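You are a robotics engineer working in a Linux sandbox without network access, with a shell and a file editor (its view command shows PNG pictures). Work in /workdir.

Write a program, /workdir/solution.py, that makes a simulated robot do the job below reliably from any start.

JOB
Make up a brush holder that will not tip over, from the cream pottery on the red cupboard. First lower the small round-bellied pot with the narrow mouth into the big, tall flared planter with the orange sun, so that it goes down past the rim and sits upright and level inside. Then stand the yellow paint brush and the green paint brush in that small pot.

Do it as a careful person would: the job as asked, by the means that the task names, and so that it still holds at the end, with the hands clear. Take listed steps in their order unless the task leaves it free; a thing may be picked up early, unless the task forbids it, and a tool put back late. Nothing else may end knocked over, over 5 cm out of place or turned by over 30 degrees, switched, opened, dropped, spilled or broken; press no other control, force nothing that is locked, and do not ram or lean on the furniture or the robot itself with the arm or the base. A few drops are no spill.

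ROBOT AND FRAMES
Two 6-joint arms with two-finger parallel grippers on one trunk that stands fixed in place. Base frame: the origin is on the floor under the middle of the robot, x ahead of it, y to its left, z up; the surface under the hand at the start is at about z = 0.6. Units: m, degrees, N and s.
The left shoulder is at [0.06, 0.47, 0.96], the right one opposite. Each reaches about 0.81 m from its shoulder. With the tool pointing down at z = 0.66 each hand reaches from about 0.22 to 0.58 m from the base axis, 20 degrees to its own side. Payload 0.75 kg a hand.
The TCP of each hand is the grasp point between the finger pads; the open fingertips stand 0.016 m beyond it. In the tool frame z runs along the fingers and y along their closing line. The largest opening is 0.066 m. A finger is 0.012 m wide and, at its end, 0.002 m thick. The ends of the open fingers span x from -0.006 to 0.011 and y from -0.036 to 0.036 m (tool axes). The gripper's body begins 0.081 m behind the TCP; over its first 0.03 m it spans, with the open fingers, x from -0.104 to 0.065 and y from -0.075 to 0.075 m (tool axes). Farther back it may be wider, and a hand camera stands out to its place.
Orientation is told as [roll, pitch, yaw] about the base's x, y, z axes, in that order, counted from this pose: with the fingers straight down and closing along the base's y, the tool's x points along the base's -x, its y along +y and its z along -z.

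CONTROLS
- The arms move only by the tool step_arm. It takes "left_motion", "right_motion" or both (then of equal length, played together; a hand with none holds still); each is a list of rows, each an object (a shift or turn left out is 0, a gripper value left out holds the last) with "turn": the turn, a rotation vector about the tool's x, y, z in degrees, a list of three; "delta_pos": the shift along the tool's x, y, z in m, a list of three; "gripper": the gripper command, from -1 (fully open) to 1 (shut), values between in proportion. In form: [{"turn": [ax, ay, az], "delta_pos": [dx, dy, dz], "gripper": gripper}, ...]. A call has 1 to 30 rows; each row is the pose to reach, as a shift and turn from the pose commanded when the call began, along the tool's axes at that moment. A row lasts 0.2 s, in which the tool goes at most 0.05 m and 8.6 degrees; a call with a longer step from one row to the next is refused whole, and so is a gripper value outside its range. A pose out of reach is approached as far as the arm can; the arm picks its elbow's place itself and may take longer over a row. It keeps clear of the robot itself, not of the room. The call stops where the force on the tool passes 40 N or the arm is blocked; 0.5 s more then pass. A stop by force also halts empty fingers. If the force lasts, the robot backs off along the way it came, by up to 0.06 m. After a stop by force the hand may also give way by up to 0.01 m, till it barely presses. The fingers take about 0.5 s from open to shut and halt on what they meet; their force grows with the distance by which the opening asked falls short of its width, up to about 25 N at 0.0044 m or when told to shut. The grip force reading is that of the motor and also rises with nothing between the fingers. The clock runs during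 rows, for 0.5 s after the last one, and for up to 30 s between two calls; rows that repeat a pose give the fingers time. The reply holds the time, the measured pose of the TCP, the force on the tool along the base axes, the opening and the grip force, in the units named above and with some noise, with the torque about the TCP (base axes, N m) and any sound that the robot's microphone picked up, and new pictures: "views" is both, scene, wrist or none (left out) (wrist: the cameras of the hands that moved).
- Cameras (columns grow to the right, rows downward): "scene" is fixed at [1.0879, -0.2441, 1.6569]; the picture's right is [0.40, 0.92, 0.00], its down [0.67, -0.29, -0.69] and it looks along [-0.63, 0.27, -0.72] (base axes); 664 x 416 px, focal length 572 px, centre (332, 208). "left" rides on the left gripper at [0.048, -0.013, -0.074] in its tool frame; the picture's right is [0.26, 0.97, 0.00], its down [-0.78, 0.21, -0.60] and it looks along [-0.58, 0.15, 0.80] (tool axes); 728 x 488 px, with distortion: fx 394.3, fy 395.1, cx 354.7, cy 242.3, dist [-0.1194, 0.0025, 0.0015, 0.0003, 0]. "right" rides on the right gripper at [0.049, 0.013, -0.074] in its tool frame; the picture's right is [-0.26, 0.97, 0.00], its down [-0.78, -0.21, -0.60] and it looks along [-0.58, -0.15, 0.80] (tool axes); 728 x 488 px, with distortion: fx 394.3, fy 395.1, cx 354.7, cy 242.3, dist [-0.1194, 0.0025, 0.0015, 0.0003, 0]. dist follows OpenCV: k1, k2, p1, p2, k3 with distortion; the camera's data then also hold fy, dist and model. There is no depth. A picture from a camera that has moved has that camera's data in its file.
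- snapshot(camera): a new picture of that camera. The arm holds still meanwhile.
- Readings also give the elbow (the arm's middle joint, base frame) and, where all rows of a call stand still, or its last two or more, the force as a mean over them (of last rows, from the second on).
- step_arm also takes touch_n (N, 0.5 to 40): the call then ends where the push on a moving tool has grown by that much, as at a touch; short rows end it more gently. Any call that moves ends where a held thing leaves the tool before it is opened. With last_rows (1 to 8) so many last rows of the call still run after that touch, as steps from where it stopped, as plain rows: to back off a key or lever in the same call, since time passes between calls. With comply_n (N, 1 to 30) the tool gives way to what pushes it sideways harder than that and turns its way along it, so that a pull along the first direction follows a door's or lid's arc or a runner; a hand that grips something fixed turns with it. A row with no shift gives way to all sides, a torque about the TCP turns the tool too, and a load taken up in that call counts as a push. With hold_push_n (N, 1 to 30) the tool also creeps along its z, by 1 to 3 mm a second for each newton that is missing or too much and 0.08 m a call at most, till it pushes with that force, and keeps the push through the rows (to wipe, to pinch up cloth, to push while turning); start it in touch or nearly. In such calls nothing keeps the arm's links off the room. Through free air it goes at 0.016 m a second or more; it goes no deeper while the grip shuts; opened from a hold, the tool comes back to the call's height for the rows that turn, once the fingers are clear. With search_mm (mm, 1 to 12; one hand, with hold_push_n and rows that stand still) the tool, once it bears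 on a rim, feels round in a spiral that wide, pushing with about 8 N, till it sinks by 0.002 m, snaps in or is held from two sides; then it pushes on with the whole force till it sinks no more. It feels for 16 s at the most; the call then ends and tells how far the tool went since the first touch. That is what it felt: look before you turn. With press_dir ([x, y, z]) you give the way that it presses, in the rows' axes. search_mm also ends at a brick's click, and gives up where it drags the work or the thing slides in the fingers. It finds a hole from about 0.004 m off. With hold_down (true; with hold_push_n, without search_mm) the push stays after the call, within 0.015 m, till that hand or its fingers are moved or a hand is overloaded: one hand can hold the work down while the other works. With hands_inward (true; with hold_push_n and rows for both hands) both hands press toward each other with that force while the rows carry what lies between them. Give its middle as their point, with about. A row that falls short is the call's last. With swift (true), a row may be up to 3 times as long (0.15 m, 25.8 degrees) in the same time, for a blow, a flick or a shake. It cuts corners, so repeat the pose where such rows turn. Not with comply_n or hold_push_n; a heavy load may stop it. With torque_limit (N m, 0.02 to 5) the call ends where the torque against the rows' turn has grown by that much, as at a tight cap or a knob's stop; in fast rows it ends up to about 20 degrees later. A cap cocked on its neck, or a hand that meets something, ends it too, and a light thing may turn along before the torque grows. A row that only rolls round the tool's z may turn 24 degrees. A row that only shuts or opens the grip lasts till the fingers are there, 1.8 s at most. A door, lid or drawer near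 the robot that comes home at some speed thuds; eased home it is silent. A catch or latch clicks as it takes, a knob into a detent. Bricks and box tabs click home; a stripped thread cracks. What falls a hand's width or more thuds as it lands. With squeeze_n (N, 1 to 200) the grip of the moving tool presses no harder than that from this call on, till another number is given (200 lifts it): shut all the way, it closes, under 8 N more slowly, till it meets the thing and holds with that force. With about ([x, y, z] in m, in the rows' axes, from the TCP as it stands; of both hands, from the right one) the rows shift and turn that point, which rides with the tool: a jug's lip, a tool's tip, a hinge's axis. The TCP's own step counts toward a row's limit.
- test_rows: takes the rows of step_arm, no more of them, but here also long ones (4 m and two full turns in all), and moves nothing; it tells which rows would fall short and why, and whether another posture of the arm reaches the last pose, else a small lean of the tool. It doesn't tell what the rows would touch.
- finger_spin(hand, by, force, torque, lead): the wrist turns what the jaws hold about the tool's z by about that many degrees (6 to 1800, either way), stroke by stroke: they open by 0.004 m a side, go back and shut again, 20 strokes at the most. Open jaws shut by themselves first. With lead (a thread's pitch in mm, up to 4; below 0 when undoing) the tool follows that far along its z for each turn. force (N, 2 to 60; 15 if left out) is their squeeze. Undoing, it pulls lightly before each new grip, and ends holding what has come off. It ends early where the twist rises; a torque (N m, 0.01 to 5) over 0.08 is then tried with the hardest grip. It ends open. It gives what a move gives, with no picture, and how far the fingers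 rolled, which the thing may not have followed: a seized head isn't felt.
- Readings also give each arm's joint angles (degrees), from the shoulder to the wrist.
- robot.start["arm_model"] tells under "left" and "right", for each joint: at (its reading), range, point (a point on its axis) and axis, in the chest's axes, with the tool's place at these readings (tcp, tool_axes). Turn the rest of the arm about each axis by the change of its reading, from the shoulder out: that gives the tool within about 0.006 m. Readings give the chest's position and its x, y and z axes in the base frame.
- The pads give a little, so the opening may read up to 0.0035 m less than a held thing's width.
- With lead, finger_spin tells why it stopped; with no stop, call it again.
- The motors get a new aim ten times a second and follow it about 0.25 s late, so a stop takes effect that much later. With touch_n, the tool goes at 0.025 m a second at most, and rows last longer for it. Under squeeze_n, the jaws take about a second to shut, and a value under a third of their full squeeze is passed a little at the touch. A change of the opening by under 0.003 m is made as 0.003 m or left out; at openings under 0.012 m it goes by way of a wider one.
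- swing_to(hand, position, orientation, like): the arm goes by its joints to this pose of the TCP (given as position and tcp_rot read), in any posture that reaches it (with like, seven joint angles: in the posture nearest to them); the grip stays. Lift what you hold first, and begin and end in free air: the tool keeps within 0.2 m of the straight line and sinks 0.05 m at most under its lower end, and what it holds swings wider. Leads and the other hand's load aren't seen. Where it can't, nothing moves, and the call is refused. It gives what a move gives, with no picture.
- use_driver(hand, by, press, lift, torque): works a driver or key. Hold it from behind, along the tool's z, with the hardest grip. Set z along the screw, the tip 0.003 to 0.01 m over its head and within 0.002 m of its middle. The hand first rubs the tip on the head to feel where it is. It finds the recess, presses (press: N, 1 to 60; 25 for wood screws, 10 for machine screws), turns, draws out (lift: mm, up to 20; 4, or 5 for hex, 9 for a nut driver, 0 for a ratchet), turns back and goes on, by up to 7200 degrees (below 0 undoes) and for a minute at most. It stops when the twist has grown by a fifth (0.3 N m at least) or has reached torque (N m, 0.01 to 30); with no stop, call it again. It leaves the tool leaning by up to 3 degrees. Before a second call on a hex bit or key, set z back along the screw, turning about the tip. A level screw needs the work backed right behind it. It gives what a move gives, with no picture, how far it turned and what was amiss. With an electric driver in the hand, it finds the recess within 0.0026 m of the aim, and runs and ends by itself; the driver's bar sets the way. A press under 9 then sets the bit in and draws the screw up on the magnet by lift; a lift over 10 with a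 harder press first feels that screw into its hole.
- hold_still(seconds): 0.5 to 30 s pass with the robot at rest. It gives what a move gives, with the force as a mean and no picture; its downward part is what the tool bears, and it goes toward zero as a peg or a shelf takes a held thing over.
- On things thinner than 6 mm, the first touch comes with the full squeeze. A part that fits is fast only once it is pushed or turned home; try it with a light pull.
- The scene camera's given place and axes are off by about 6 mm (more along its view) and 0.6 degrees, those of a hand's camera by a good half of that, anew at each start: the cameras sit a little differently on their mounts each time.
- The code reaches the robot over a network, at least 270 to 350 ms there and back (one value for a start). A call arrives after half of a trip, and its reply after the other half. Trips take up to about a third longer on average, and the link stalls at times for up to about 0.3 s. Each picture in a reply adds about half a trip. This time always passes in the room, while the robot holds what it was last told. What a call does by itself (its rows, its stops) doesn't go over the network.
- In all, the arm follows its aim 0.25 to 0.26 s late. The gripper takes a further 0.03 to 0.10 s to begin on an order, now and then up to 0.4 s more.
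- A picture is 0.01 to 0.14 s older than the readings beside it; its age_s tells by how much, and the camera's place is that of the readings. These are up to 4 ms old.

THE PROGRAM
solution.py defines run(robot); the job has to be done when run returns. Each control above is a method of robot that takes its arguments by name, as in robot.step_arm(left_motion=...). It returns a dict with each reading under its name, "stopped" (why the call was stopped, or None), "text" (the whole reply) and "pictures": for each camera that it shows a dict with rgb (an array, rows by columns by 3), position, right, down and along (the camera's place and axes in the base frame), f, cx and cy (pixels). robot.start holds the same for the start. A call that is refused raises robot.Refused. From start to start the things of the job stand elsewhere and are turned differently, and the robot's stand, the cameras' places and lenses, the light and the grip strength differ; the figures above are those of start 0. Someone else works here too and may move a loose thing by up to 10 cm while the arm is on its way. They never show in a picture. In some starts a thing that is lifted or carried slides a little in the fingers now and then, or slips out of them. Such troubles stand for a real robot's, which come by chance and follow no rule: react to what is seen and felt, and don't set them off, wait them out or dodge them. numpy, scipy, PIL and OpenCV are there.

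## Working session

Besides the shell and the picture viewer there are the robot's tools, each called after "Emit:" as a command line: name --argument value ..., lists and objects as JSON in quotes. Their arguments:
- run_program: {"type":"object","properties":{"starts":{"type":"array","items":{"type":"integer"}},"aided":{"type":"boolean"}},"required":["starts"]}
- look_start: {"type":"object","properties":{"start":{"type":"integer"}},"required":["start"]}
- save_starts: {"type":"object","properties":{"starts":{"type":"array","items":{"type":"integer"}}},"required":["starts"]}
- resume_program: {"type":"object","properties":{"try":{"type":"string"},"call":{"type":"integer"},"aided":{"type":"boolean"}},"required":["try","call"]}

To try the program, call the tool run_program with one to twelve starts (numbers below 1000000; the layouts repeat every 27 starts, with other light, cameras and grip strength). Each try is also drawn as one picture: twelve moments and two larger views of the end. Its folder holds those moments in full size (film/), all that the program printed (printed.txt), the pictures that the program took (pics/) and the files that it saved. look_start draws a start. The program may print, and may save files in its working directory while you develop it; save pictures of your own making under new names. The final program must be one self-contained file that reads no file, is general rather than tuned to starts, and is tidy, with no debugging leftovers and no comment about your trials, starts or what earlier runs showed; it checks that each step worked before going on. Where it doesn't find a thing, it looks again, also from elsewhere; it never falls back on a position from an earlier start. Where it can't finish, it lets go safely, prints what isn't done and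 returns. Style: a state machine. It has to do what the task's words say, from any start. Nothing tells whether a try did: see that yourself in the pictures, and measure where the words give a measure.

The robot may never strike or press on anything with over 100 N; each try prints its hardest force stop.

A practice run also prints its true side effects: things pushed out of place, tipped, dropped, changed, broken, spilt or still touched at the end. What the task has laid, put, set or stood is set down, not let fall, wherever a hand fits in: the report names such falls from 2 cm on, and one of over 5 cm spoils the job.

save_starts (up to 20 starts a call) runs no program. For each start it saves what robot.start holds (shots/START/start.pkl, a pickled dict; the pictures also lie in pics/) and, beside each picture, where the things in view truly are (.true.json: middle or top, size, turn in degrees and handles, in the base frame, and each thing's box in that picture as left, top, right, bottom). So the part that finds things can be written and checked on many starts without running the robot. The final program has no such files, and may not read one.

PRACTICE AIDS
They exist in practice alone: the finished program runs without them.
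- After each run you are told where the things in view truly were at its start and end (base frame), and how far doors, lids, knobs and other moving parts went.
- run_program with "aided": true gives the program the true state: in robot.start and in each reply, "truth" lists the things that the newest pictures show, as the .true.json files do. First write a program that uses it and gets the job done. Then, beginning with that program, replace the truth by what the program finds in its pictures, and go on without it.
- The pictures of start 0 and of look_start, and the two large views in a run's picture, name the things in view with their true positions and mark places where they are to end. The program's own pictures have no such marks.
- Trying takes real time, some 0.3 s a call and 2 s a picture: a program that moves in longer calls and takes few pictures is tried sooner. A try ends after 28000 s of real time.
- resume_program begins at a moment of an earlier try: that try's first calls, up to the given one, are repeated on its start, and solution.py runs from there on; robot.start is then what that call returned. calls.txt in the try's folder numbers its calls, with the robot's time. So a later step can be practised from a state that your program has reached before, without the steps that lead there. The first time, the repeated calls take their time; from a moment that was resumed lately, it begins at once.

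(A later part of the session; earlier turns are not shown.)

```bash
cd /workdir; cp old/final_v11.py solution.py; diff -ru old/src_v11 src | head -500
```

```text
diff -ru old/src_v11/c_things.py src/c_things.py
--- old/src_v11/c_things.py	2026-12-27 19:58:02.199561479 +0000
+++ src/c_things.py	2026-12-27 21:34:39.115846025 +0000
@@ -147,10 +147,11 @@
 
 
 def rough_lip(at, _):
-    """The mouth is darker and warmer in colour than the rim around it."""
+    """The mouth is darker and warmer in colour than the rim around it; in deep shadow it is brown."""
     bright, dim = at("light", 1.2), at("light", -1.2)
     contrast = 2 * (bright - dim) / (bright + 10) + 4 * (at("paint", -1.2) - at("paint", 1.2))
-    return np.clip(contrast, -1, 1.5) * at("cream", -1.5)
+    brown = ramp(at("paint", -1.5), 0.1, 0.2) * (1 - at("red", -1.5)) * at("cream", 1.5)
+    return np.clip(contrast, -1, 1.5) * np.maximum(at("cream", -1.5), brown)
 
 
 def ring_normals(u):
diff -ru old/src_v11/e_find.py src/e_find.py
--- old/src_v11/e_find.py	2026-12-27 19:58:02.199599549 +0000
+++ src/e_find.py	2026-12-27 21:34:39.116781485 +0000
@@ -142,28 +142,36 @@
     return max(found, key=lambda pair: pair[0])
 
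 
-def find_nested(world, view):
-    """The pose of the pot if the picture shows its mouth inside the planter, or None."""
-    pot, planter, camera = world.things["pot"], world.things["planter"], world.camera(view)
-    into, random, middle = camera.inv(), world.random, 0.042
-    centre = world.where(planter).p + (FLOOR + middle) * UP
-    if not view.shows(view.pixels(into.apply(centre[None] + 0.04 * UP)), 20)[0] or into.apply(centre[None])[0, 2] < 0.1:
-        return None
-    scale = view.f[0] / length(centre - camera.p)
-    spread = np.r_[0.004, 0.004, 0.002, 0.3, 0.3, 0]
-    guesses = random.standard_normal((3000, 6)) * spread * random.uniform(0.1, 1.5, (3000, 1))
-    for blur in np.round(np.maximum(scale * np.array([0.002, 0.0015, 0.001]), 1)):
-        poses = Pose(centre + guesses[:, :3], rot(guesses[:, 3:])) @ Pose(-middle * UP, np.eye(3))
+def fit_nested(world, view, guesses):
+    """The score and the pose of the pot in the planter that fit best, from guesses of its shift and turn."""
+    pot, camera, random = world.things["pot"], world.camera(view), world.random
+    into, centre = camera.inv(), world.where(world.things["planter"]).p + (FLOOR + POT_MIDDLE) * UP
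+    for blur in np.round(np.maximum(view.f[0] / length(centre - camera.p) * np.array([0.002, 0.0015, 0.001]), 1)):
+        lean = length(guesses[:, 3:])
+        rise = 0.013 * ramp(lean, 5 * DEG, 40 * DEG)[:, None] * UP          # a wedged pot does not reach the floor
+        poses = Pose(centre + guesses[:, :3] + rise, rot(guesses[:, 3:])) @ Pose(-POT_MIDDLE * UP, np.eye(3))
         ring = poses.apply(pot.rings[-1, ::2])
         u = view.pixels(into.apply(ring))
-        score = rough_lip(view.across(u, unit(u - u.mean(1, keepdims=True)), blur), None)
+        score = rough_lip(view.across(u, ring_normals(u), blur), None) * (pot.facing(into @ poses) > 0.25)[:, None]
         order = np.argsort(-score.sum(1))[:60]
         plain = ~world.hidden(ring[order].reshape(-1, 3), camera.p, view, but=pot).reshape(len(order), -1)
-        score = (np.minimum(score[order], 0.6) * plain).mean(1) - 0.1 * length(guesses[order, 3:])
+        score = (np.minimum(score[order], 0.6) * plain).mean(1) - 0.1 * np.minimum(lean[order], 0.7)
         best = poses[order[score.argmax()]]
         guesses = np.repeat(guesses[order[np.argsort(-score)[:10]]], 80, 0)
-        guesses += random.standard_normal(guesses.shape) * spread * np.r_[[0.25] * 3, [0.12] * 3]
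-    return best if score.max() > 0.36 else None
+        guesses += random.standard_normal(guesses.shape) * [0.001, 0.001, 0.0005, 0.036, 0.036, 0]
+    return score.max(), best
+
+
+def find_nested(world, view):
+    """The pose of the pot, about upright or wedged, if the picture shows its mouth inside the planter; else None."""
+    random, count = world.random, 3000
+    ahead = world.camera(view).inv().apply(world.where(world.things["planter"]).p[None] + 0.09 * UP)
+    if not view.shows(view.pixels(ahead), 20)[0] or ahead[0, 2] < 0.07:
+        return None
+    upright = random.normal(0, [0.004, 0.004, 0.002, 0.3, 0.3, 0], (count, 6)) * random.uniform(0.1, 1.5, (count, 1))
+    wedged = np.c_[upright[:, :3], heading(random.uniform(0, 2 * np.pi, count)) * random.uniform(0.5, 1.3, (count, 1))]
+    score, pose = max((fit_nested(world, view, guesses) for guesses in (upright, wedged)), key=lambda pair: pair[0])
+    return pose if score > 0.36 else None
 
 
 def find_lying(world, view, brush):
diff -ru old/src_v11/g_plan.py src/g_plan.py
--- old/src_v11/g_plan.py	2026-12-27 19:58:02.199680369 +0000
+++ src/g_plan.py	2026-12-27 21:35:11.735264621 +0000
@@ -5,8 +5,10 @@
 POT_OPEN, POT_LOOSE, BRUSH_OPEN = 0.034, 0.018, 0.032
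 POT_LEAN = 19 * DEG                # how the pot's wall leans in at the rim
 TIP_CORNERS = np.array([[0.0076, 0, 0.0175], [-0.0021, 0, 0.0168]])
+EDGE_OF_REACH = 0.575              # level distance from the shoulder at which the top is hard to reach
 RELAY_COST = 2.5
 SLIDES = (0.022, 0.036)            # how far the planter may be slid to make room
+ASTRAY = 0.042                     # from farther off its place than this, it is slid back
 
 # `relay` is where the thing is to rest on the top if it cannot go straight to its goal.
 Plan = namedtuple("Plan", "hand thing grip spin relay cost push", defaults=[False])
@@ -32,6 +34,10 @@
     return is_pottery(thing) and thing.on_top and is_tipped(thing.pose)
 
 
+def is_wedged(world, thing):
+    return is_pottery(thing) and thing.inside and tilt(world.where(thing)) > 20 * DEG
+
+
 def opening(thing):
     if is_pottery(thing):
         return POT_LOOSE if thing.inside else POT_OPEN
@@ -86,6 +92,25 @@
     return 0.055 * UP + ramp(tools.p[..., :1], BEAM_FRONT + 0.08, BEAM_FRONT + 0.04) * [0.04, 0, -0.027]
 
 
+def lift_stages(world, thing):
+    """Tool poses that take a held thing up and clear; a brush at the edge of reach is drawn in on the way."""
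+    hand, pose, tool = thing.hand, world.where(thing), world.tool(thing.hand)
+    low = min(pose.p, pose.p + thing.height * pose.axis, key=lambda end: end[2])
+    if world.beyond_lost(low) < 0.02:
+        return [tool.shifted((TOP + Brush.LENGTH + 0.03 - low[2]) * UP)]
+    for vessel in world.vessels():
+        if vessel.on_top and length((low - world.where(vessel).p)[:2]) < vessel.radius:
+            return [tool.shifted(max(TOP + vessel.height + 0.022 - low[2], 0.01) * UP)]
+    rise, inward = 0.75 * way_up(tool), (SHOULDER[hand] - tool.p) * [1, 1, 0]
+    if length(inward) > EDGE_OF_REACH and not is_pottery(thing):
+        eased = tool.shifted(0.25 * rise)
+        drawn = Pose(tool.p + rise + 0.04 * unit(inward), rot(8 * DEG * np.cross(unit(inward), UP)) @ tool.R)
+        way = eased.toward(drawn, np.array([0.5, 1]))
+        if np.isfinite(Space(world, hand).cost([(way, 0.008, (thing, world.local(thing)), ())], 0.006)).all():
+            return [eased, drawn]
+    return [tool.shifted(rise)]
+
+
 def top_stages(thing, tools):
     touch = (thing, "top")
     return [(tools, opening(thing), None, touch), (hover(thing, tools), opening(thing), None, ()),
@@ -234,7 +259,7 @@
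                 i, g = np.unravel_index(total.argmin(), total.shape)
                 plans.append(Plan(hand, thing, grip[good[g]], angles[picks[hand][good[g]].argmin()],
                                   spots[near[i]], total[i, g]))
-    if lies_tipped(thing):
+    if lies_tipped(thing) or is_wedged(world, thing):
         plans.append(choose_push(world, 3 * sum(plan.push for plan in misfits)))
     return best_plan(plans)
 
@@ -247,7 +272,7 @@
 
 
 def choose_slide(world, things, moved):
-    """A plan that slides the planter a little, if that makes it much easier to deal with the things."""
+    """A plan that slides the planter a little, if that makes the things much easier or brings it back in place."""
     planter = world.things["planter"]
     (grip, grip_costs, _), angles, here = grips(planter), spins(planter)[0], world.where(planter)
     ways, distances = grid(np.arange(0, 360, 30) * DEG, SLIDES)
@@ -255,11 +280,12 @@
     spots = here.shifted(shifts)
     leading = spots.p[:, None] + planter.radii[0] * heading(ways[:, None] + np.linspace(-1, 1, 9))
     extra = 40 * distances + 3 * (1 - world.is_bare(leading).mean(1))
-    extra[(room_on_top(world, planter, spots) < 0) | (length(shifts + moved) > SLIDES[-1] + 0.002)] = np.inf
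+    leeway = max(SLIDES[-1] + 0.002, length(moved) - 0.03)
+    extra[(room_on_top(world, planter, spots) < 0) | (length(shifts + moved) > leeway)] = np.inf
     offsets = angles - ways[:, None]
     extra = (extra[:, None] + 8 * np.sin(offsets) ** 2 + (np.cos(offsets) < 0))[:, None] + grip_costs[:, None]
     load = [planter] + world.contents(planter)
-    best = Plan(None, planter, None, None, None, hardship(world, things) - 1)
+    best = Plan(None, planter, None, None, None, np.inf if length(moved) > ASTRAY else hardship(world, things) - 1)
     starts = {hand: top_costs(Space(world, hand, other_arm=False), planter, here[None], grip)[0] for hand in HANDS}
     for i in np.flatnonzero(np.isfinite(extra).any((1, 2))):
         poses = [t.pose for t in load]
@@ -277,12 +303,17 @@
     return best if best.hand else None
 
 
-def righting_stroke(pose):
+def righting_stroke(world, pot):
     """For a pot on its side: the way of a push on the top of its rim, and where the pot then stands.
 
     The fingers rise faster than the rim, so that their friction lifts it instead of holding it down.
     """
+    pose = world.where(pot)
     ahead = heading(bearing(pose.axis))
+    if pot.inside:
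+        rim = max(pose.apply(pot.rings[-1]), key=lambda point: point[2])
+        way = rim + np.array([[0.029, -0.012], [0.010, -0.004], [-0.030, 0.014]]) @ [ahead, UP]
+        return way, world.where(pot.inside).shifted(FLOOR * UP)
     pivot = pose.apply(np.array([[0.03, 0, 0]]))[0] * [1, 1, 0] + TOP * UP
     angles = np.array([tilt(pose), 52 * DEG, 26 * DEG]) - 39 * DEG
     rim = 0.103 * np.c_[np.sin(angles), np.cos(angles)]
@@ -293,18 +324,21 @@
 def choose_push(world, handicap):
     """A plan that tips the fallen pot back onto its base with the fingertips, or None."""
     pot, pose = world.things["pot"], world.where(world.things["pot"])
-    way, upright = righting_stroke(pose)
-    room = room_on_top(world, pot, upright[None])[0]
-    if world.inset(upright.p) < 0.035 or room < -0.028:
-        return None
+    way, upright = righting_stroke(world, pot)
     pitch, roll, flip = grid(np.arange(-27, 37, 9) * DEG, np.arange(-24, 25, 8) * DEG, [0, np.pi])
     R = axis_rot(2, bearing(pose.axis)) @ axis_rot(1, np.pi + pitch) @ axis_rot(0, roll) @ axis_rot(2, flip)
     tools, plans = Pose(way[0], R), []
-    extra = ((pitch - 9 * DEG) / (24 * DEG)) ** 2 + (roll / (16 * DEG)) ** 2 + handicap
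-    extra += 10 * ramp(room, -0.008, -0.028) + 6 * (1 - world.is_bare(footprint(pot, upright)).mean())
+    if pot.inside:                 # fingers that lean over the pot press it down and drag the planter along
+        extra = ((pitch - np.where(flip, 17, 9) * DEG) / (16 * DEG)) ** 2 + (roll / (32 * DEG)) ** 2
+    else:
+        room = room_on_top(world, pot, upright[None])[0]
+        if world.inset(upright.p) < 0.035 or room < -0.028:
+            return None
+        extra = ((pitch - 9 * DEG) / (24 * DEG)) ** 2 + (roll / (16 * DEG)) ** 2
+        extra += 10 * ramp(room, -0.008, -0.028) + 6 * (1 - world.is_bare(footprint(pot, upright)).mean())
     for hand in HANDS:
-        costs = extra + Space(world, hand, other_arm=False).cost(top_stages(pot, tools))
-        costs += Space(world, hand, pot, other_arm=False).cost([(Pose(p, R), POT_OPEN, None, ()) for p in way])
+        costs = handicap + extra + Space(world, hand, other_arm=False).cost(top_stages(pot, tools))
+        costs += Space(world, hand, pot, other_arm=False).cost([(Pose(p, R), opening(pot), None, ()) for p in way])
         plans += [Plan(hand, pot, pose.inv() @ tools[i], 0, upright, costs[i], True) for i in cheapest(costs, 1)]
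     return best_plan(plans)
 
diff -ru old/src_v11/i_job.py src/i_job.py
--- old/src_v11/i_job.py	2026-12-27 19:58:02.199646079 +0000
+++ src/i_job.py	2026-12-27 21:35:11.735798401 +0000
@@ -217,7 +217,8 @@
         seen_enough = self.looks[self.plan.hand] > 1 if self.plan else self.last_state == self.look_again
         if not seen_enough:
             return self.look_again
-        if self.plan is None or self.plan.cost > HARD_PLAN:
+        hard = self.plan is None or self.plan.cost > HARD_PLAN
+        if hard if length(self.slid) < ASTRAY else thing is not self.pot:
             others = [t for t in to_do if t is not thing and t.known]
             self.plan = choose_slide(self.world, [thing] + others, self.slid) or self.plan
         if self.plan is None:
@@ -305,15 +306,27 @@
     def push(self):
         """Tips the fallen pot back onto its base by the top of its rim."""
         arm, target = self.arms[self.plan.hand], self.grip_pose()
-        way, upright = righting_stroke(self.world.where(self.pot))
+        way, upright = righting_stroke(self.world, self.pot)
         self.misfits[self.pot].append(self.plan)
-        arm.line(target, 0.012, POT_LOOSE)
+        arm.line(target, 0.012, POT_LOOSE if self.pot.on_top else 0.004)
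         arm.trim(target)
         self.world.upset = True
         for point in way[1:]:
             arm.line(Pose(point, target.R), 0.005, free=False)
-        self.world.put_on_top(self.pot, upright, 0.01)
+        if self.pot.on_top:
+            self.world.put_on_top(self.pot, upright, 0.01)
         arm.line(hover(self.pot, arm.tool))
+        return self.decide if self.pot.on_top else self.measure_drag
+
+    def measure_drag(self):
+        """After a push inside the planter: finds the pot anew, and how far the planter has gone along."""
+        start = self.world.where(self.planter).p
+        self.world.forget(self.pot)
+        self.world.loosen(self.planter, [0.008, 0.008, 0])
+        self.look_into(self.planter)
+        self.world.upset &= not self.pot.inside
+        if self.planter.known:
+            self.slid += self.world.where(self.planter).p - start
         return self.decide
 
     def grasp(self):
@@ -365,14 +378,9 @@
 
     def lift(self):
         thing, hand = self.held(), self.held().hand
-        arm, pose = self.arms[hand], self.world.where(thing)
-        low, rise = min(pose.p, pose.p + thing.height * pose.axis, key=lambda end: end[2]), 0.75 * way_up(arm.tool)
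-        for vessel in self.world.vessels():
-            if vessel.on_top and length((low - self.world.where(vessel).p)[:2]) < vessel.radius:
-                rise = max(TOP + vessel.height + 0.022 - low[2], 0.01) * UP
-        if self.world.beyond_lost(low) < 0.02:
-            rise = (TOP + Brush.LENGTH + 0.03 - low[2]) * UP
-        arm.line(arm.tool.shifted(rise), 0.012)
+        arm = self.arms[hand]
+        for stage in lift_stages(self.world, thing):
+            arm.line(stage, 0.012)
         if not is_pottery(thing):
             arm.firm_up()
         colour, bare, _ = self.world.evidence(self.look(hand)[-1], thing)
diff -ru old/src_v11/z_dev.py src/z_dev.py
--- old/src_v11/z_dev.py	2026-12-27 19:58:02.199665159 +0000
+++ src/z_dev.py	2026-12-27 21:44:25.560825701 +0000
@@ -8,7 +8,10 @@
 def _t(*a):
     print(*a, file=_TR, flush=True)
 class _Rec:
-    def __init__(s, r): s.r = r; s.Refused = r.Refused; s.start = r.start; _LOG.append(("start", {}, r.start))
+    def __init__(s, r):
+        s.r = r; s.Refused = r.Refused; s.start = r.start
+        if len(r.start.get("pictures", {})) < 3: s.start = r.step_arm(left_motion=[{"delta_pos": [0, 0, 0]}], right_motion=[{"delta_pos": [0, 0, 0]}], views="both")
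+        _LOG.append(("start", {}, s.start))
     def __getattr__(s, n):
         def f(**k):
             o = getattr(s.r, n)(**k); _LOG.append((n, k, o)); return o
@@ -99,20 +102,35 @@
     def g(s, *a, **k):
         _STATE[0] = name
         _t(name, "" if s.wanted is None else s.wanted.name, "t=%.0f" % next((o["clock"] for _, _, o in _LOG[::-1] if "clock" in o), 0), "w", *["%.1f" % (1e3 * x.width) for x in s.arms.values()])
-        try: r = f(s, *a, **k)
+        if name == "survey" and "slid" in INJECT: s.slid += INJECT["slid"]
+        if name == "measure_drag" or name == "slide": _t("  slid so far", 1e3 * s.slid)
+        try:
+            if name == "lower" and INJECT.get("miss", 0) > 0 and s.held() is s.pot and s.plan.relay is None:
+                INJECT["miss"] -= 1; g = _RNG[0]; d = g.uniform(.012, .026) * heading(g.uniform(0, 6.283)); arm = s.arms[s.plan.hand]
+                T = s.goal_tool(0.97); mid = (T @ s.world.local(s.pot)).apply(np.array([[0, 0, .041]]))[0]; q0 = s.world.joints(s.plan.hand)
+                for k in range(300):
+                    a = heading(g.uniform(0, 6.283)) * g.uniform(*INJECT.get("tilt", (0, 1))) * DEG; R = rot(a); d = g.uniform(0, .008) * heading(g.uniform(0, 6.283))
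+                    G = Pose(mid + d + 0.012 * UP + R @ (T.p - mid), R @ T.R); way = arm.tool.toward(G, np.linspace(0.1, 1, 10)); sp = Space(s.world, s.plan.hand); q = inverse(s.plan.hand, way)
+                    if (sp.slack(q) > 0).all() and np.abs(np.diff(np.vstack([q0, q]), axis=0)).max() < 25 * DEG and sp.clearance(q, .006, (s.pot, s.world.local(s.pot))).min() > .004: break
+                else: G = T
+                arm.line(G); _t("  INJECTED miss", 1e3 * d, a / DEG, k)
+                try: arm.rest(.012, rows=3)
+                except Setback: pass
+                arm.rest(0, rows=3); raise Setback("injected miss")
+            r = f(s, *a, **k)
         except Setback as e: _t("SETBACK", e); raise
         except Exception: _t("CRASH", _tb.format_exc()); print("CRASH", _tb.format_exc()[-400:]); raise
         if name == "lift" and INJECT.get("move", 0) > 0 and s.plan.relay is None:
             INJECT["move"] -= 1; d = np.random.default_rng(len(_LOG)).uniform(.03, .09) * heading(len(_LOG) * 2.3); _t("  INJECTED move", 1e3 * d)
             for t in [s.planter] + s.world.contents(s.planter): t.pose = t.pose.shifted(d)
-        if name == "inspect" and INJECT.get("stop") and s.is_done(s.pot): return s.report
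+        if name == "decide" and INJECT.get("stop") and s.is_done(s.pot) and r == s.approach and s.plan.thing in s.brushes: return s.report
         if name == "decide" and r == s.approach and s.plan.push: _t("  plan", s.plan.hand, "pot push lean%.0f" % np.degrees(np.arcsin(-s.grip_pose().axis @ heading(bearing(s.world.where(s.pot).axis)))), "cost%.1f" % s.plan.cost)
         elif name == "decide" and r == s.approach:
             p = s.plan; g = p.grip
             _t("  plan", p.hand, p.thing.name, "g%.0f" % np.degrees(np.arcsin(g.R[1, 2])) if is_pottery(p.thing) else "s%.0f p%.0f%s" % (1e3 * g.apply(np.array([[.003, 0, .013]]))[0, 2], np.degrees(np.arcsin(-g.R[2, 2])), "f" if g.R[2, 0] < 0 else ""), "spin%.0f" % np.degrees(p.spin), "cost%.1f" % p.cost, None if p.relay is None else 1e3 * p.relay.p)
         return r
     setattr(Job, name, g)
-for _n in ("survey decide look_again search examine push approach grasp slide lift carry lower release inspect recover finish give_up").split():
+for _n in ("survey decide look_again search examine push measure_drag approach grasp slide lift carry lower release inspect recover finish give_up").split():
     if hasattr(Job, _n): _wrap(_n)
 _run = run
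 def run(robot):
```

```bash
cd /workdir; cat src/i_job.py
```

```text
# ---------------------------------------------------------------- the job as a state machine

MAX_SETBACKS, MAX_PLANS = 16, 28
HELD_WIDTH = (0.001, 0.011)        # openings at which the fingers hold a wall or a handle
LEVEL = 10 * DEG                   # a pot that stands on its base is seen to lean less than this
HARD_PLAN = 8                      # a plan that costs more is a reason to make room
TASKS = {"pot": "the small pot does not sit level in the planter",
         "yellow": "the yellow brush does not stand in the pot",
         "green": "the green brush does not stand in the pot"}


class Job:
    """Each state is a method that does one step, checks it and returns the next state."""

    def __init__(self, robot):
        self.robot, self.world = robot, World()
        for hand in HANDS:
            self.world.note_reading(hand, read_arm(hand, robot.start))
        self.arms = {hand: Arm(robot, self.world, hand) for hand in HANDS}
        self.pot, self.planter = self.world.things["pot"], self.world.things["planter"]
        self.order = [self.world.things[name] for name in TASKS]
        self.brushes = self.order[1:]
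        self.eye = np.array(robot.start["pictures"]["scene"]["position"])
        self.parked, self.moving = set(), HANDS[0]
        self.looks = dict.fromkeys(HANDS, 0)                    # pictures that tied each hand to the room
        self.plans = dict.fromkeys(self.order, 0)
        self.failed = {thing: [] for thing in self.world.things.values()}
        self.misfits = {thing: [] for thing in self.order}
        self.slid = np.zeros(3)                                 # how far the planter has been slid
        self.setbacks = self.seatings = self.carries = 0
        self.plan = self.goal = self.wanted = self.last_state = None

    def run(self):
        state = self.survey
        while state:
            try:
                self.last_state, state = state, state()
            except (Setback, ArithmeticError, LookupError, ValueError) as setback:
                print("Setback:", setback)
                self.setbacks += 1
                state = self.recover if self.setbacks < MAX_SETBACKS else self.give_up

    # what is known

    def is_done(self, thing):
        if thing.inside is not goal_vessel(self.world, thing):
            return False
        pose, limit = self.world.where(thing), LEVEL * (1.5 if self.world.contents(thing) else 1)   # brushes hide it
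        return thing is not self.pot or tilt(pose) < limit and pose.p[2] < TOP + FLOOR + 0.006

    def to_do(self):
        """The things still to be dealt with. A pot that will not get more level is left as it is."""
        settled = self.pot.inside and (self.seatings > 2 or len(self.world.contents(self.planter)) > 1)
        left = [t for t in self.order if not self.is_done(t) and not (t is self.pot and settled)]
        if self.pot in left and self.plans[self.pot] >= MAX_PLANS:
            return []
        return [t for t in left if self.plans[t] < MAX_PLANS]

    def missing(self):
        return self.world.back is None or not all(t.known for t in (self.planter, self.pot, self.wanted))

    def held(self):
        return next((t for t in self.order if t.hand), None)

    def grips_something(self, hand):
        return HELD_WIDTH[0] < self.arms[hand].width < HELD_WIDTH[1]

    def grip_pose(self):
        thing = self.plan.thing
        return resting(thing, self.world.where(thing)) @ spun(self.plan.spin) @ self.plan.grip

    def goal_origin(self):
        """What `self.goal` is counted from: a goal in a vessel moves with the estimate of that vessel."""
        if self.plan.relay is not None:
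            return np.zeros(3)
        vessel = goal_vessel(self.world, self.plan.thing)
        if not vessel.known:
            raise Setback(f"{vessel} is no longer where it was")
        return self.world.where(vessel).p

    def goal_tool(self, share=0.0):
        """The tool pose that has the held thing at its goal, or this share of the way up from it."""
        thing, goal = self.plan.thing, self.goal.shifted(self.goal_origin())
        rise = goal_rise(self.world, thing, goal) if self.plan.relay is None else 0.03 * UP
        return goal.shifted(share * rise) @ self.world.local(thing).inv()

    def aims_amiss(self, planned, share):
        """Whether the last look has moved the tool pose for this share of the way up far from the planned one."""
        now = self.goal_tool(share)
        return length(now.p - planned.p) > 0.02 or length(rotvec(now.R @ planned.R.T)) > 6 * DEG

    # looking and going places

    def take_in(self, pictures):
        """Feeds pictures to the estimate and returns their views, that of the scene first."""
        views = [View(name, pictures[name], self.world.readings) for name in ("scene",) + HANDS if name in pictures]
        if self.held() in self.brushes and self.world.where(self.held()).p[2] > TOP + self.pot.height:
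            follow_swivel(self.world, views, self.held())
        for view in views:
            observe(self.world, view)
            if view.camera != "scene" and view.matches() > 60:
                self.looks[view.camera] += 1
        return views

    def look(self, hand, scene=True):
        if self.held():
            self.world.allow_slide(self.held())
        pictures = self.arms[hand].rest(views="both" if scene else "wrist")["pictures"]
        if self.held() and not self.grips_something(self.held().hand):
            raise Setback(f"{self.held()} is no longer in the hand")
        return self.take_in({name: p for name, p in pictures.items() if name in ("scene", hand)})

    def park(self, hand):
        if hand in self.parked:
            return
        self.moving = hand
        for q in choose_park(self.world, hand, self.eye):
            if self.arms[hand].travel(q):
                return self.parked.add(hand)
        raise Setback(f"no place to park the {hand} arm")

    def look_clear(self):
        """Takes a picture of the scene with both arms parked, and corrects what they had hidden before."""
        for hand in HANDS:
            self.park(hand)
        view = self.take_in(self.robot.snapshot(camera="scene")["pictures"])[0]
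        find_back(self.world, view)
        mistaken = mistaken_vessels(self.world, view) if self.world.back else []
        for vessel in mistaken:
            self.world.forget(vessel)
        if mistaken:
            observe(self.world, view)

    def travel(self, hand, q, width=None):
        """Gets the other arm out of the way and goes to a true joint vector; tells whether there was a path."""
        self.park(other_hand(hand))
        self.parked.discard(hand)
        self.moving, thing = hand, self.held()
        return self.arms[hand].travel(q, width, thing and (thing, self.world.local(thing)))

    def face(self, hand, targets, steep=False, avoid=()):
        """Points a hand's camera at the targets; tells whether that could be done."""
        self.park(other_hand(hand))
        q = choose_view(self.world, hand, targets, steep, avoid)
        return q is not None and self.travel(hand, q, FULL_OPEN)

    def look_round(self, centre, size):
        """Yields the views so far as the cameras look down on a place from up to three sides."""
        targets, scene, views = centre + size * heading(np.arange(4) * np.pi / 2), [], []
        first = min(HANDS, key=lambda hand: length(SHOULDER[hand] - centre) - 0.2 * (hand == self.moving))
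        for hand in [first, first, other_hand(first), other_hand(first), first]:
            if len(views) < 3 and self.face(hand, targets, True, [view.fitted.p for view in views]):
                *scene, view = self.look(hand)
                views.append(view)
                yield scene + views

    def look_into(self, vessel):
        """Finds anew what is in a vessel, and looks whether a missing brush has come to rest at it."""
        world, witnesses = self.world, {}
        brushes = [t for t in self.brushes if not t.known or t in world.contents(vessel)]
        for views in self.look_round(world.where(vessel).p + 0.12 * UP, 0.07):
            fits, count = views[-1].matched.get("pot", (0, 0))
            if self.pot.inside is vessel and fits < 0.55 * count:
                world.forget(self.pot)
                observe(world, views[-1])
            if not vessel.known:
                return
            witnesses = {t: locate_brush(world, views, t, vessel) for t in brushes if t.inside or not t.known}
            settled = vessel is not self.planter or self.is_done(self.pot)
            if len(views) > 2 and settled and all(count > 1 for count in witnesses.values()):
                break
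        for brush, count in witnesses.items():
            if not count:
                world.forget(brush)

    def back_off(self, hand):
        """Leaves whatever the hand is close to, by the straight way that has most room."""
        arm, space = self.arms[hand], Space(self.world, hand)
        ways = unit([UP, UP - arm.tool.axis, -arm.tool.axis])
        q = inverse(hand, arm.tool.shifted(ways[:, None] * np.linspace(0.01, 0.06, 6)[:, None]))
        room = np.minimum(space.clearance(np.nan_to_num(q), arm.width), 0.03).mean(1)
        room[space.slack(q)[:, -1].min(1) < -2 * DEG] = -1
        if room.max() > -1 and space.clearance(self.world.joints(hand), arm.width) < 0.04:
            arm.line(arm.tool.shifted(0.06 * ways[room.argmax()]))

    def press_down(self, hand, target):
        """Sinks onto a tool pose in which the fingertips or the load meet what is under them."""
        arm = self.arms[hand]
        arm.line(target.shifted(0.01 * UP), 0.012)
        arm.trim(target.shifted(0.01 * UP), 0.003)
        arm.line(target.shifted(-0.003 * UP), 0.006, free=False)

    # states

    def survey(self):
        self.take_in(self.robot.start["pictures"])
        for hand in HANDS:
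            self.arms[hand].resync()
        self.look_clear()
        return self.decide

    def decide(self):
        if self.world.upset and self.pot.inside:
            return self.inspect
        to_do = self.to_do()
        if not to_do:
            return self.finish
        thing = self.wanted = self.pot if self.pot in to_do else min(to_do, key=lambda t: self.plans[t] // 7)
        self.plans[thing] += 1
        if self.missing():
            return self.search
        if thing is self.pot and self.world.upset:
            return self.examine
        self.plan = choose_plan(self.world, thing, self.failed[thing], self.misfits[thing])
        seen_enough = self.looks[self.plan.hand] > 1 if self.plan else self.last_state == self.look_again
        if not seen_enough:
            return self.look_again
        hard = self.plan is None or self.plan.cost > HARD_PLAN
        if hard if length(self.slid) < ASTRAY else thing is not self.pot:
            others = [t for t in to_do if t is not thing and t.known]
            self.plan = choose_slide(self.world, [thing] + others, self.slid) or self.plan
        if self.plan is None:
            print(f"No way is seen to get {thing} to its place")
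            self.plans[thing] += 6
            return self.decide
        return self.approach

    def look_again(self):
        """Looks at the wanted thing with the hand that is to take it; with no plan, at the whole top first."""
        targets = self.world.where(self.wanted).apply(self.wanted.spheres()[0][::5])
        hand = self.plan.hand if self.plan else nearest_hands(targets.mean(0))[0]
        if self.plan is None:
            self.look_clear()
        self.looks[hand] += 1
        if self.face(hand, targets):
            self.look(hand)
        return self.decide

    def search(self):
        """Looks for what is missing: with the arms out of the way, into the planter, then all along the top."""
        self.world.upset |= not self.pot.known
        self.look_clear()
        for hand in HANDS:
            if self.missing():
                self.look(hand, scene=False)
        stops = []
        if self.planter.known:
            stops.append(self.world.where(self.planter).apply(self.planter.rings[-1, ::8]))
        if self.world.back is not None:
            normal, offset = self.world.back
            middle = (offset - TOP_DEPTH / 2) * normal + TOP * UP
            along = np.cross(UP, normal)
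            patch = middle - 0.45 * normal[1] * along + 0.06 * heading(np.arange(3) * 2 * np.pi / 3)
            stops += [patch + side * along + depth * normal for side in (0, 0.2, -0.2, 0.4, -0.4)
                      for depth in (0.09, -0.09)]
        for targets in stops:
            if not self.missing():
                return self.decide
            for hand in nearest_hands(targets.mean(0)):
                if self.face(hand, targets):
                    self.look(hand)
                    break
        for vessel in self.world.vessels():
            if self.missing() and self.wanted in self.brushes and vessel.known and vessel.on_top:
                self.look_into(vessel)
        if self.missing():
            print(f"What is needed for {self.wanted} was not found")
            self.plans[self.wanted] += MAX_PLANS // 2
        return self.decide

    def examine(self):
        """Looks at the pot from two places above it, to tell whether it still stands upright."""
        spot, views = self.world.middle(self.pot), []
        for views in self.look_round(spot, 0.05):
            if len(views) > 2:
                break
        score, pose = find_attitude(self.world, views[1:] or self.look(self.moving), spot)
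        self.world.forget(self.pot)
        if score > 0.25:
            self.world.upset = False
            self.world.put_on_top(self.pot, pose, 0.004)
            self.look(self.moving)
        return self.decide

    def approach(self):
        hand, thing = self.plan.hand, self.plan.thing
        planned, start = self.grip_pose(), self.world.where(thing).p
        if not self.travel(hand, inverse(hand, hover(thing, planned)), opening(thing)):
            self.failed[thing].append((hand, planned))
            return self.decide
        self.world.loosen(thing, [0.002, 0.002, 0])
        view = self.look(hand)[-1]
        if thing.on_top and thing.known and self.world.evidence(view, thing)[0] < 0.1:
            self.world.forget(thing)
        if not thing.known or length(self.grip_pose().p - planned.p) > 0.015:
            return self.decide
        if not np.isfinite(Space(self.world, hand).cost(top_stages(thing, self.grip_pose()[None]), -0.002)[0]):
            return self.decide
        if thing is self.planter:
            self.plan = self.plan._replace(relay=self.plan.relay.shifted(self.world.where(thing).p - start))
        self.arms[hand].trim(hover(thing, self.grip_pose()), 0.005)
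        return self.push if self.plan.push else self.grasp

    def push(self):
        """Tips the fallen pot back onto its base by the top of its rim."""
        arm, target = self.arms[self.plan.hand], self.grip_pose()
        way, upright = righting_stroke(self.world, self.pot)
        self.misfits[self.pot].append(self.plan)
        arm.line(target, 0.012, POT_LOOSE if self.pot.on_top else 0.004)
        arm.trim(target)
        self.world.upset = True
        for point in way[1:]:
            arm.line(Pose(point, target.R), 0.005, free=False)
        if self.pot.on_top:
            self.world.put_on_top(self.pot, upright, 0.01)
        arm.line(hover(self.pot, arm.tool))
        return self.decide if self.pot.on_top else self.measure_drag

    def measure_drag(self):
        """After a push inside the planter: finds the pot anew, and how far the planter has gone along."""
        start = self.world.where(self.planter).p
        self.world.forget(self.pot)
        self.world.loosen(self.planter, [0.008, 0.008, 0])
        self.look_into(self.planter)
        self.world.upset &= not self.pot.inside
        if self.planter.known:
            self.slid += self.world.where(self.planter).p - start
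        return self.decide

    def grasp(self):
        hand, thing = self.plan.hand, self.plan.thing
        arm, target = self.arms[hand], self.grip_pose()
        self.failed[thing].append((hand, target))
        dip = lies_flat(thing) * abs(target.R[2, 1]) * (arm.width - 0.008) / 2    # the lower fingertip lands first
        if lies_flat(thing):
            target = target.shifted(0.0045 * target.R[2, 1] * target.R[:, 1] * [1, 1, 0])   # and is to touch it first
            self.press_down(hand, target.shifted(dip * UP))
        else:
            arm.line(target, 0.012)
            arm.trim(target)
        self.look(hand, scene=False)
        if not thing.known or length(self.grip_pose().p - arm.tool.p) > 0.014:
            raise Setback(f"{thing} is not between the fingers")
        if dip > 0.001:
            arm.scoop(target.shifted(-0.003 * UP))
        else:
            arm.shut()
        if not self.grips_something(hand):
            raise Setback(f"the fingers missed {thing}")
        if thing is self.planter:
            return self.slide
        miss = (arm.tool.inv() @ self.grip_pose()).p * [1, 0, 1]
        held = (spun(self.plan.spin if is_pottery(thing) else 0) @ self.plan.grip).inv().shifted(miss)
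        turn = np.array([7, 1, 4] if is_pottery(thing) else [1, 4, 1]) * DEG
        self.world.put(thing, held, [0.001] * 3, turn, hand, pivot=np.zeros(3))
        self.carries = 0
        return self.lift

    def slide(self):
        """Draws the planter along the top, with the gripped side eased up so that it trails and cannot trip."""
        arm, start = self.arms[self.plan.hand], self.world.where(self.planter).p
        tool, shift = arm.tool, (self.plan.relay.p - start) * [1, 1, 0]
        ease = 0.003 * UP if (tool.p - start) @ shift > 0 else 0
        self.slid += shift
        arm.line(tool.shifted(shift + ease), 0.004, free=False)
        arm.line(tool.shifted(shift), 0.004, free=False)
        moved = (arm.tool.p - tool.p) * [1, 1, 0]
        self.slid += moved - shift
        arm.rest(POT_OPEN, rows=2)
        self.world.put_on_top(self.planter, self.world.where(self.planter).shifted(moved), 0.004)
        for thing in self.world.contents(self.planter):
            self.world.put_inside(thing, self.world.where(thing).shifted(moved), thing.inside)
        arm.line(hover(self.planter, arm.tool))
        self.failed[self.planter].pop()
        return self.inspect

    def lift(self):
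        thing, hand = self.held(), self.held().hand
        arm = self.arms[hand]
        for stage in lift_stages(self.world, thing):
            arm.line(stage, 0.012)
        if not is_pottery(thing):
            arm.firm_up()
        colour, bare, _ = self.world.evidence(self.look(hand)[-1], thing)
        if bare > 0.3 and bare > colour:
            raise Setback(f"{thing} is not seen in the hand")
        return self.carry

    def choose_goal(self):
        """Picks the end pose that suits the grip as it now is; failing that, a place on the top."""
        thing, hand = self.held(), self.held().hand
        space, grip = Space(self.world, hand), self.world.local(thing).inv()[None]

        def best(poses, costs):
            costs = costs + 0.5 * length((inverse(hand, poses @ grip) - self.world.joints(hand)) * REACH)
            order = cheapest(np.nan_to_num(costs.ravel(), nan=np.inf, posinf=np.inf), 1)
            return poses[np.unravel_index(order[0], costs.shape)] if len(order) else None

        def best_on_top(spots, costs):
            costs = top_costs(space, thing, spots, grip)[:, 0] + costs[:, None]
            return best(spots[:, None] @ spun(spins(thing)[0]), costs)

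        goal, relay = None, self.plan.relay
        if self.carries <= 3 and relay is None and goal_vessel(self.world, thing).known:
            poses, costs = goal_poses(self.world, thing)
            goal = best(poses, costs + goal_costs(space, thing, poses, grip)[0])
        elif self.carries <= 3 and relay is not None and room_on_top(self.world, thing, relay[None])[0] > 0:
            goal = best_on_top(relay[None], np.zeros(1))
        if goal is None:
            spots, costs = free_spots(self.world, thing)
            goal = best_on_top(spots, costs + 0.5 * self.world.random.random(len(costs)))
            if goal is None:
                raise Setback(f"no place is seen for {thing}")
            if relay is None:
                self.misfits[thing].append(self.plan)
            self.plan = self.plan._replace(relay=resting(thing, goal))
        self.goal = goal.shifted(-self.goal_origin())

    def carry(self):
        thing, hand = self.held(), self.held().hand
        self.carries += 1
        if self.carries > 7:
            raise Setback(f"{thing} cannot be brought anywhere")
        self.choose_goal()
        planned = self.goal_tool(1)
        if not self.travel(hand, inverse(hand, planned)):
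            return self.carry
        self.look(hand)
        if self.aims_amiss(planned, 1):
            return self.carry
        self.arms[hand].trim(self.goal_tool(1), 0.005)
        return self.lower

    def lower(self):
        thing, hand = self.held(), self.held().hand
        arm = self.arms[hand]
        if self.plan.relay is None:
            halfway = self.goal_tool(0.5 if is_pottery(thing) else 0.7)
            arm.line(halfway)
            arm.trim(halfway)
            self.look(hand)
            if not is_pottery(thing) and self.aims_amiss(halfway, 0.7):
                return self.lift
        bears_on_it = is_pottery(thing) or self.plan.relay is not None
        if bears_on_it:
            self.press_down(hand, self.goal_tool())
        else:
            arm.line(self.goal_tool(), 0.01, free=False)
        for _ in range(2):
            self.look(hand, scene=not bears_on_it)
            off = self.world.where(thing).p - self.goal.p - self.goal_origin()
            if off[2] < (0.004 if bears_on_it else 0.008) and length(off[:2]) < 0.015:
                return self.release
            if off[2] > 0.015 or length(off[:2]) >= 0.015:
                break
            arm.line(self.goal_tool().shifted(-0.004 * UP), 0.005, free=False)
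        if off[2] < 0.008 and length(off[:2]) < 0.015:
            return self.release
        raise Setback(f"{thing} does not go down to its place")

    def release(self):
        thing, hand = self.held(), self.held().hand
        arm, pose = self.arms[hand], self.world.where(thing)
        if self.plan.relay is not None:
            self.world.put_on_top(thing, pose, 0.004)
            arm.rest(POT_OPEN if is_pottery(thing) else POT_LOOSE, rows=2)
            arm.line(hover(thing, arm.tool))
            self.failed[thing].pop()
            self.look(hand)
            return self.decide
        if is_pottery(thing):
            upright = Pose(pose.p * [1, 1, 0] + (TOP + FLOOR) * UP, rot(np.cross(pose.axis, UP)) @ pose.R)
            self.world.put_inside(thing, upright, self.planter)
            self.seatings += 1
            arm.rest(POT_LOOSE, rows=2)
            arm.line(backed(arm.tool, 0.03))
            arm.line(arm.tool.shifted(0.04 * UP))
        else:
            self.world.put_inside(thing, pose, self.pot)
            self.world.loosen(self.pot, [0.002, 0.002, 0])
            arm.rest(BRUSH_OPEN, rows=2)
            arm.line(backed(arm.tool, 0.06))
        return self.inspect

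    def inspect(self):
        """Checks what the planter now holds."""
        self.world.upset &= not self.pot.inside
        if self.planter.known:
            self.look_into(self.planter)
        return self.decide

    def recover(self):
        """Goes on with what is still in the hand; else lets go, backs off and looks afresh."""
        hand, thing = self.moving, self.held()
        arm = self.arms[hand]
        if thing and self.grips_something(hand) and self.carries <= 7:
            self.carries += 1
            return self.lift
        self.world.upset = True
        if thing:
            self.let_go()
        elif arm.width < POT_LOOSE:
            arm.rest(POT_LOOSE, rows=2)
        with suppress(Setback):
            self.back_off(hand)
        self.look(hand)
        return self.decide

    def let_go(self):
        """Lowers what is held straight down until it bears on something, and opens the hand."""
        thing = self.held()
        arm = self.arms[thing.hand]
        lowest = self.world.where(thing).apply(thing.spheres()[0])[:, 2].min() - 0.01
        self.world.forget(thing)
        if self.grips_something(arm.hand):
            with suppress(Setback):
                arm.line(arm.tool.shifted((TOP - lowest) * UP), 0.008, free=False, touch_n=10)
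        arm.rest(POT_OPEN, rows=2)

    def finish(self):
        self.look_clear()
        return self.decide if self.to_do() else self.report

    def give_up(self):
        with suppress(Setback, ArithmeticError, LookupError, ValueError):
            if self.held():
                self.let_go()
            self.arms[self.moving].rest(max(self.arms[self.moving].width, POT_LOOSE))
            self.back_off(self.moving)
            for hand in HANDS:
                self.park(hand)
        return self.report

    def report(self):
        undone = [TASKS[thing.name] for thing in self.order if not self.is_done(thing)]
        if undone:
            print("Not done:", "; ".join(undone))
        else:
            print("Done: the pot sits in the planter and both brushes stand in it")


def run(robot):
    Job(robot).run()
```

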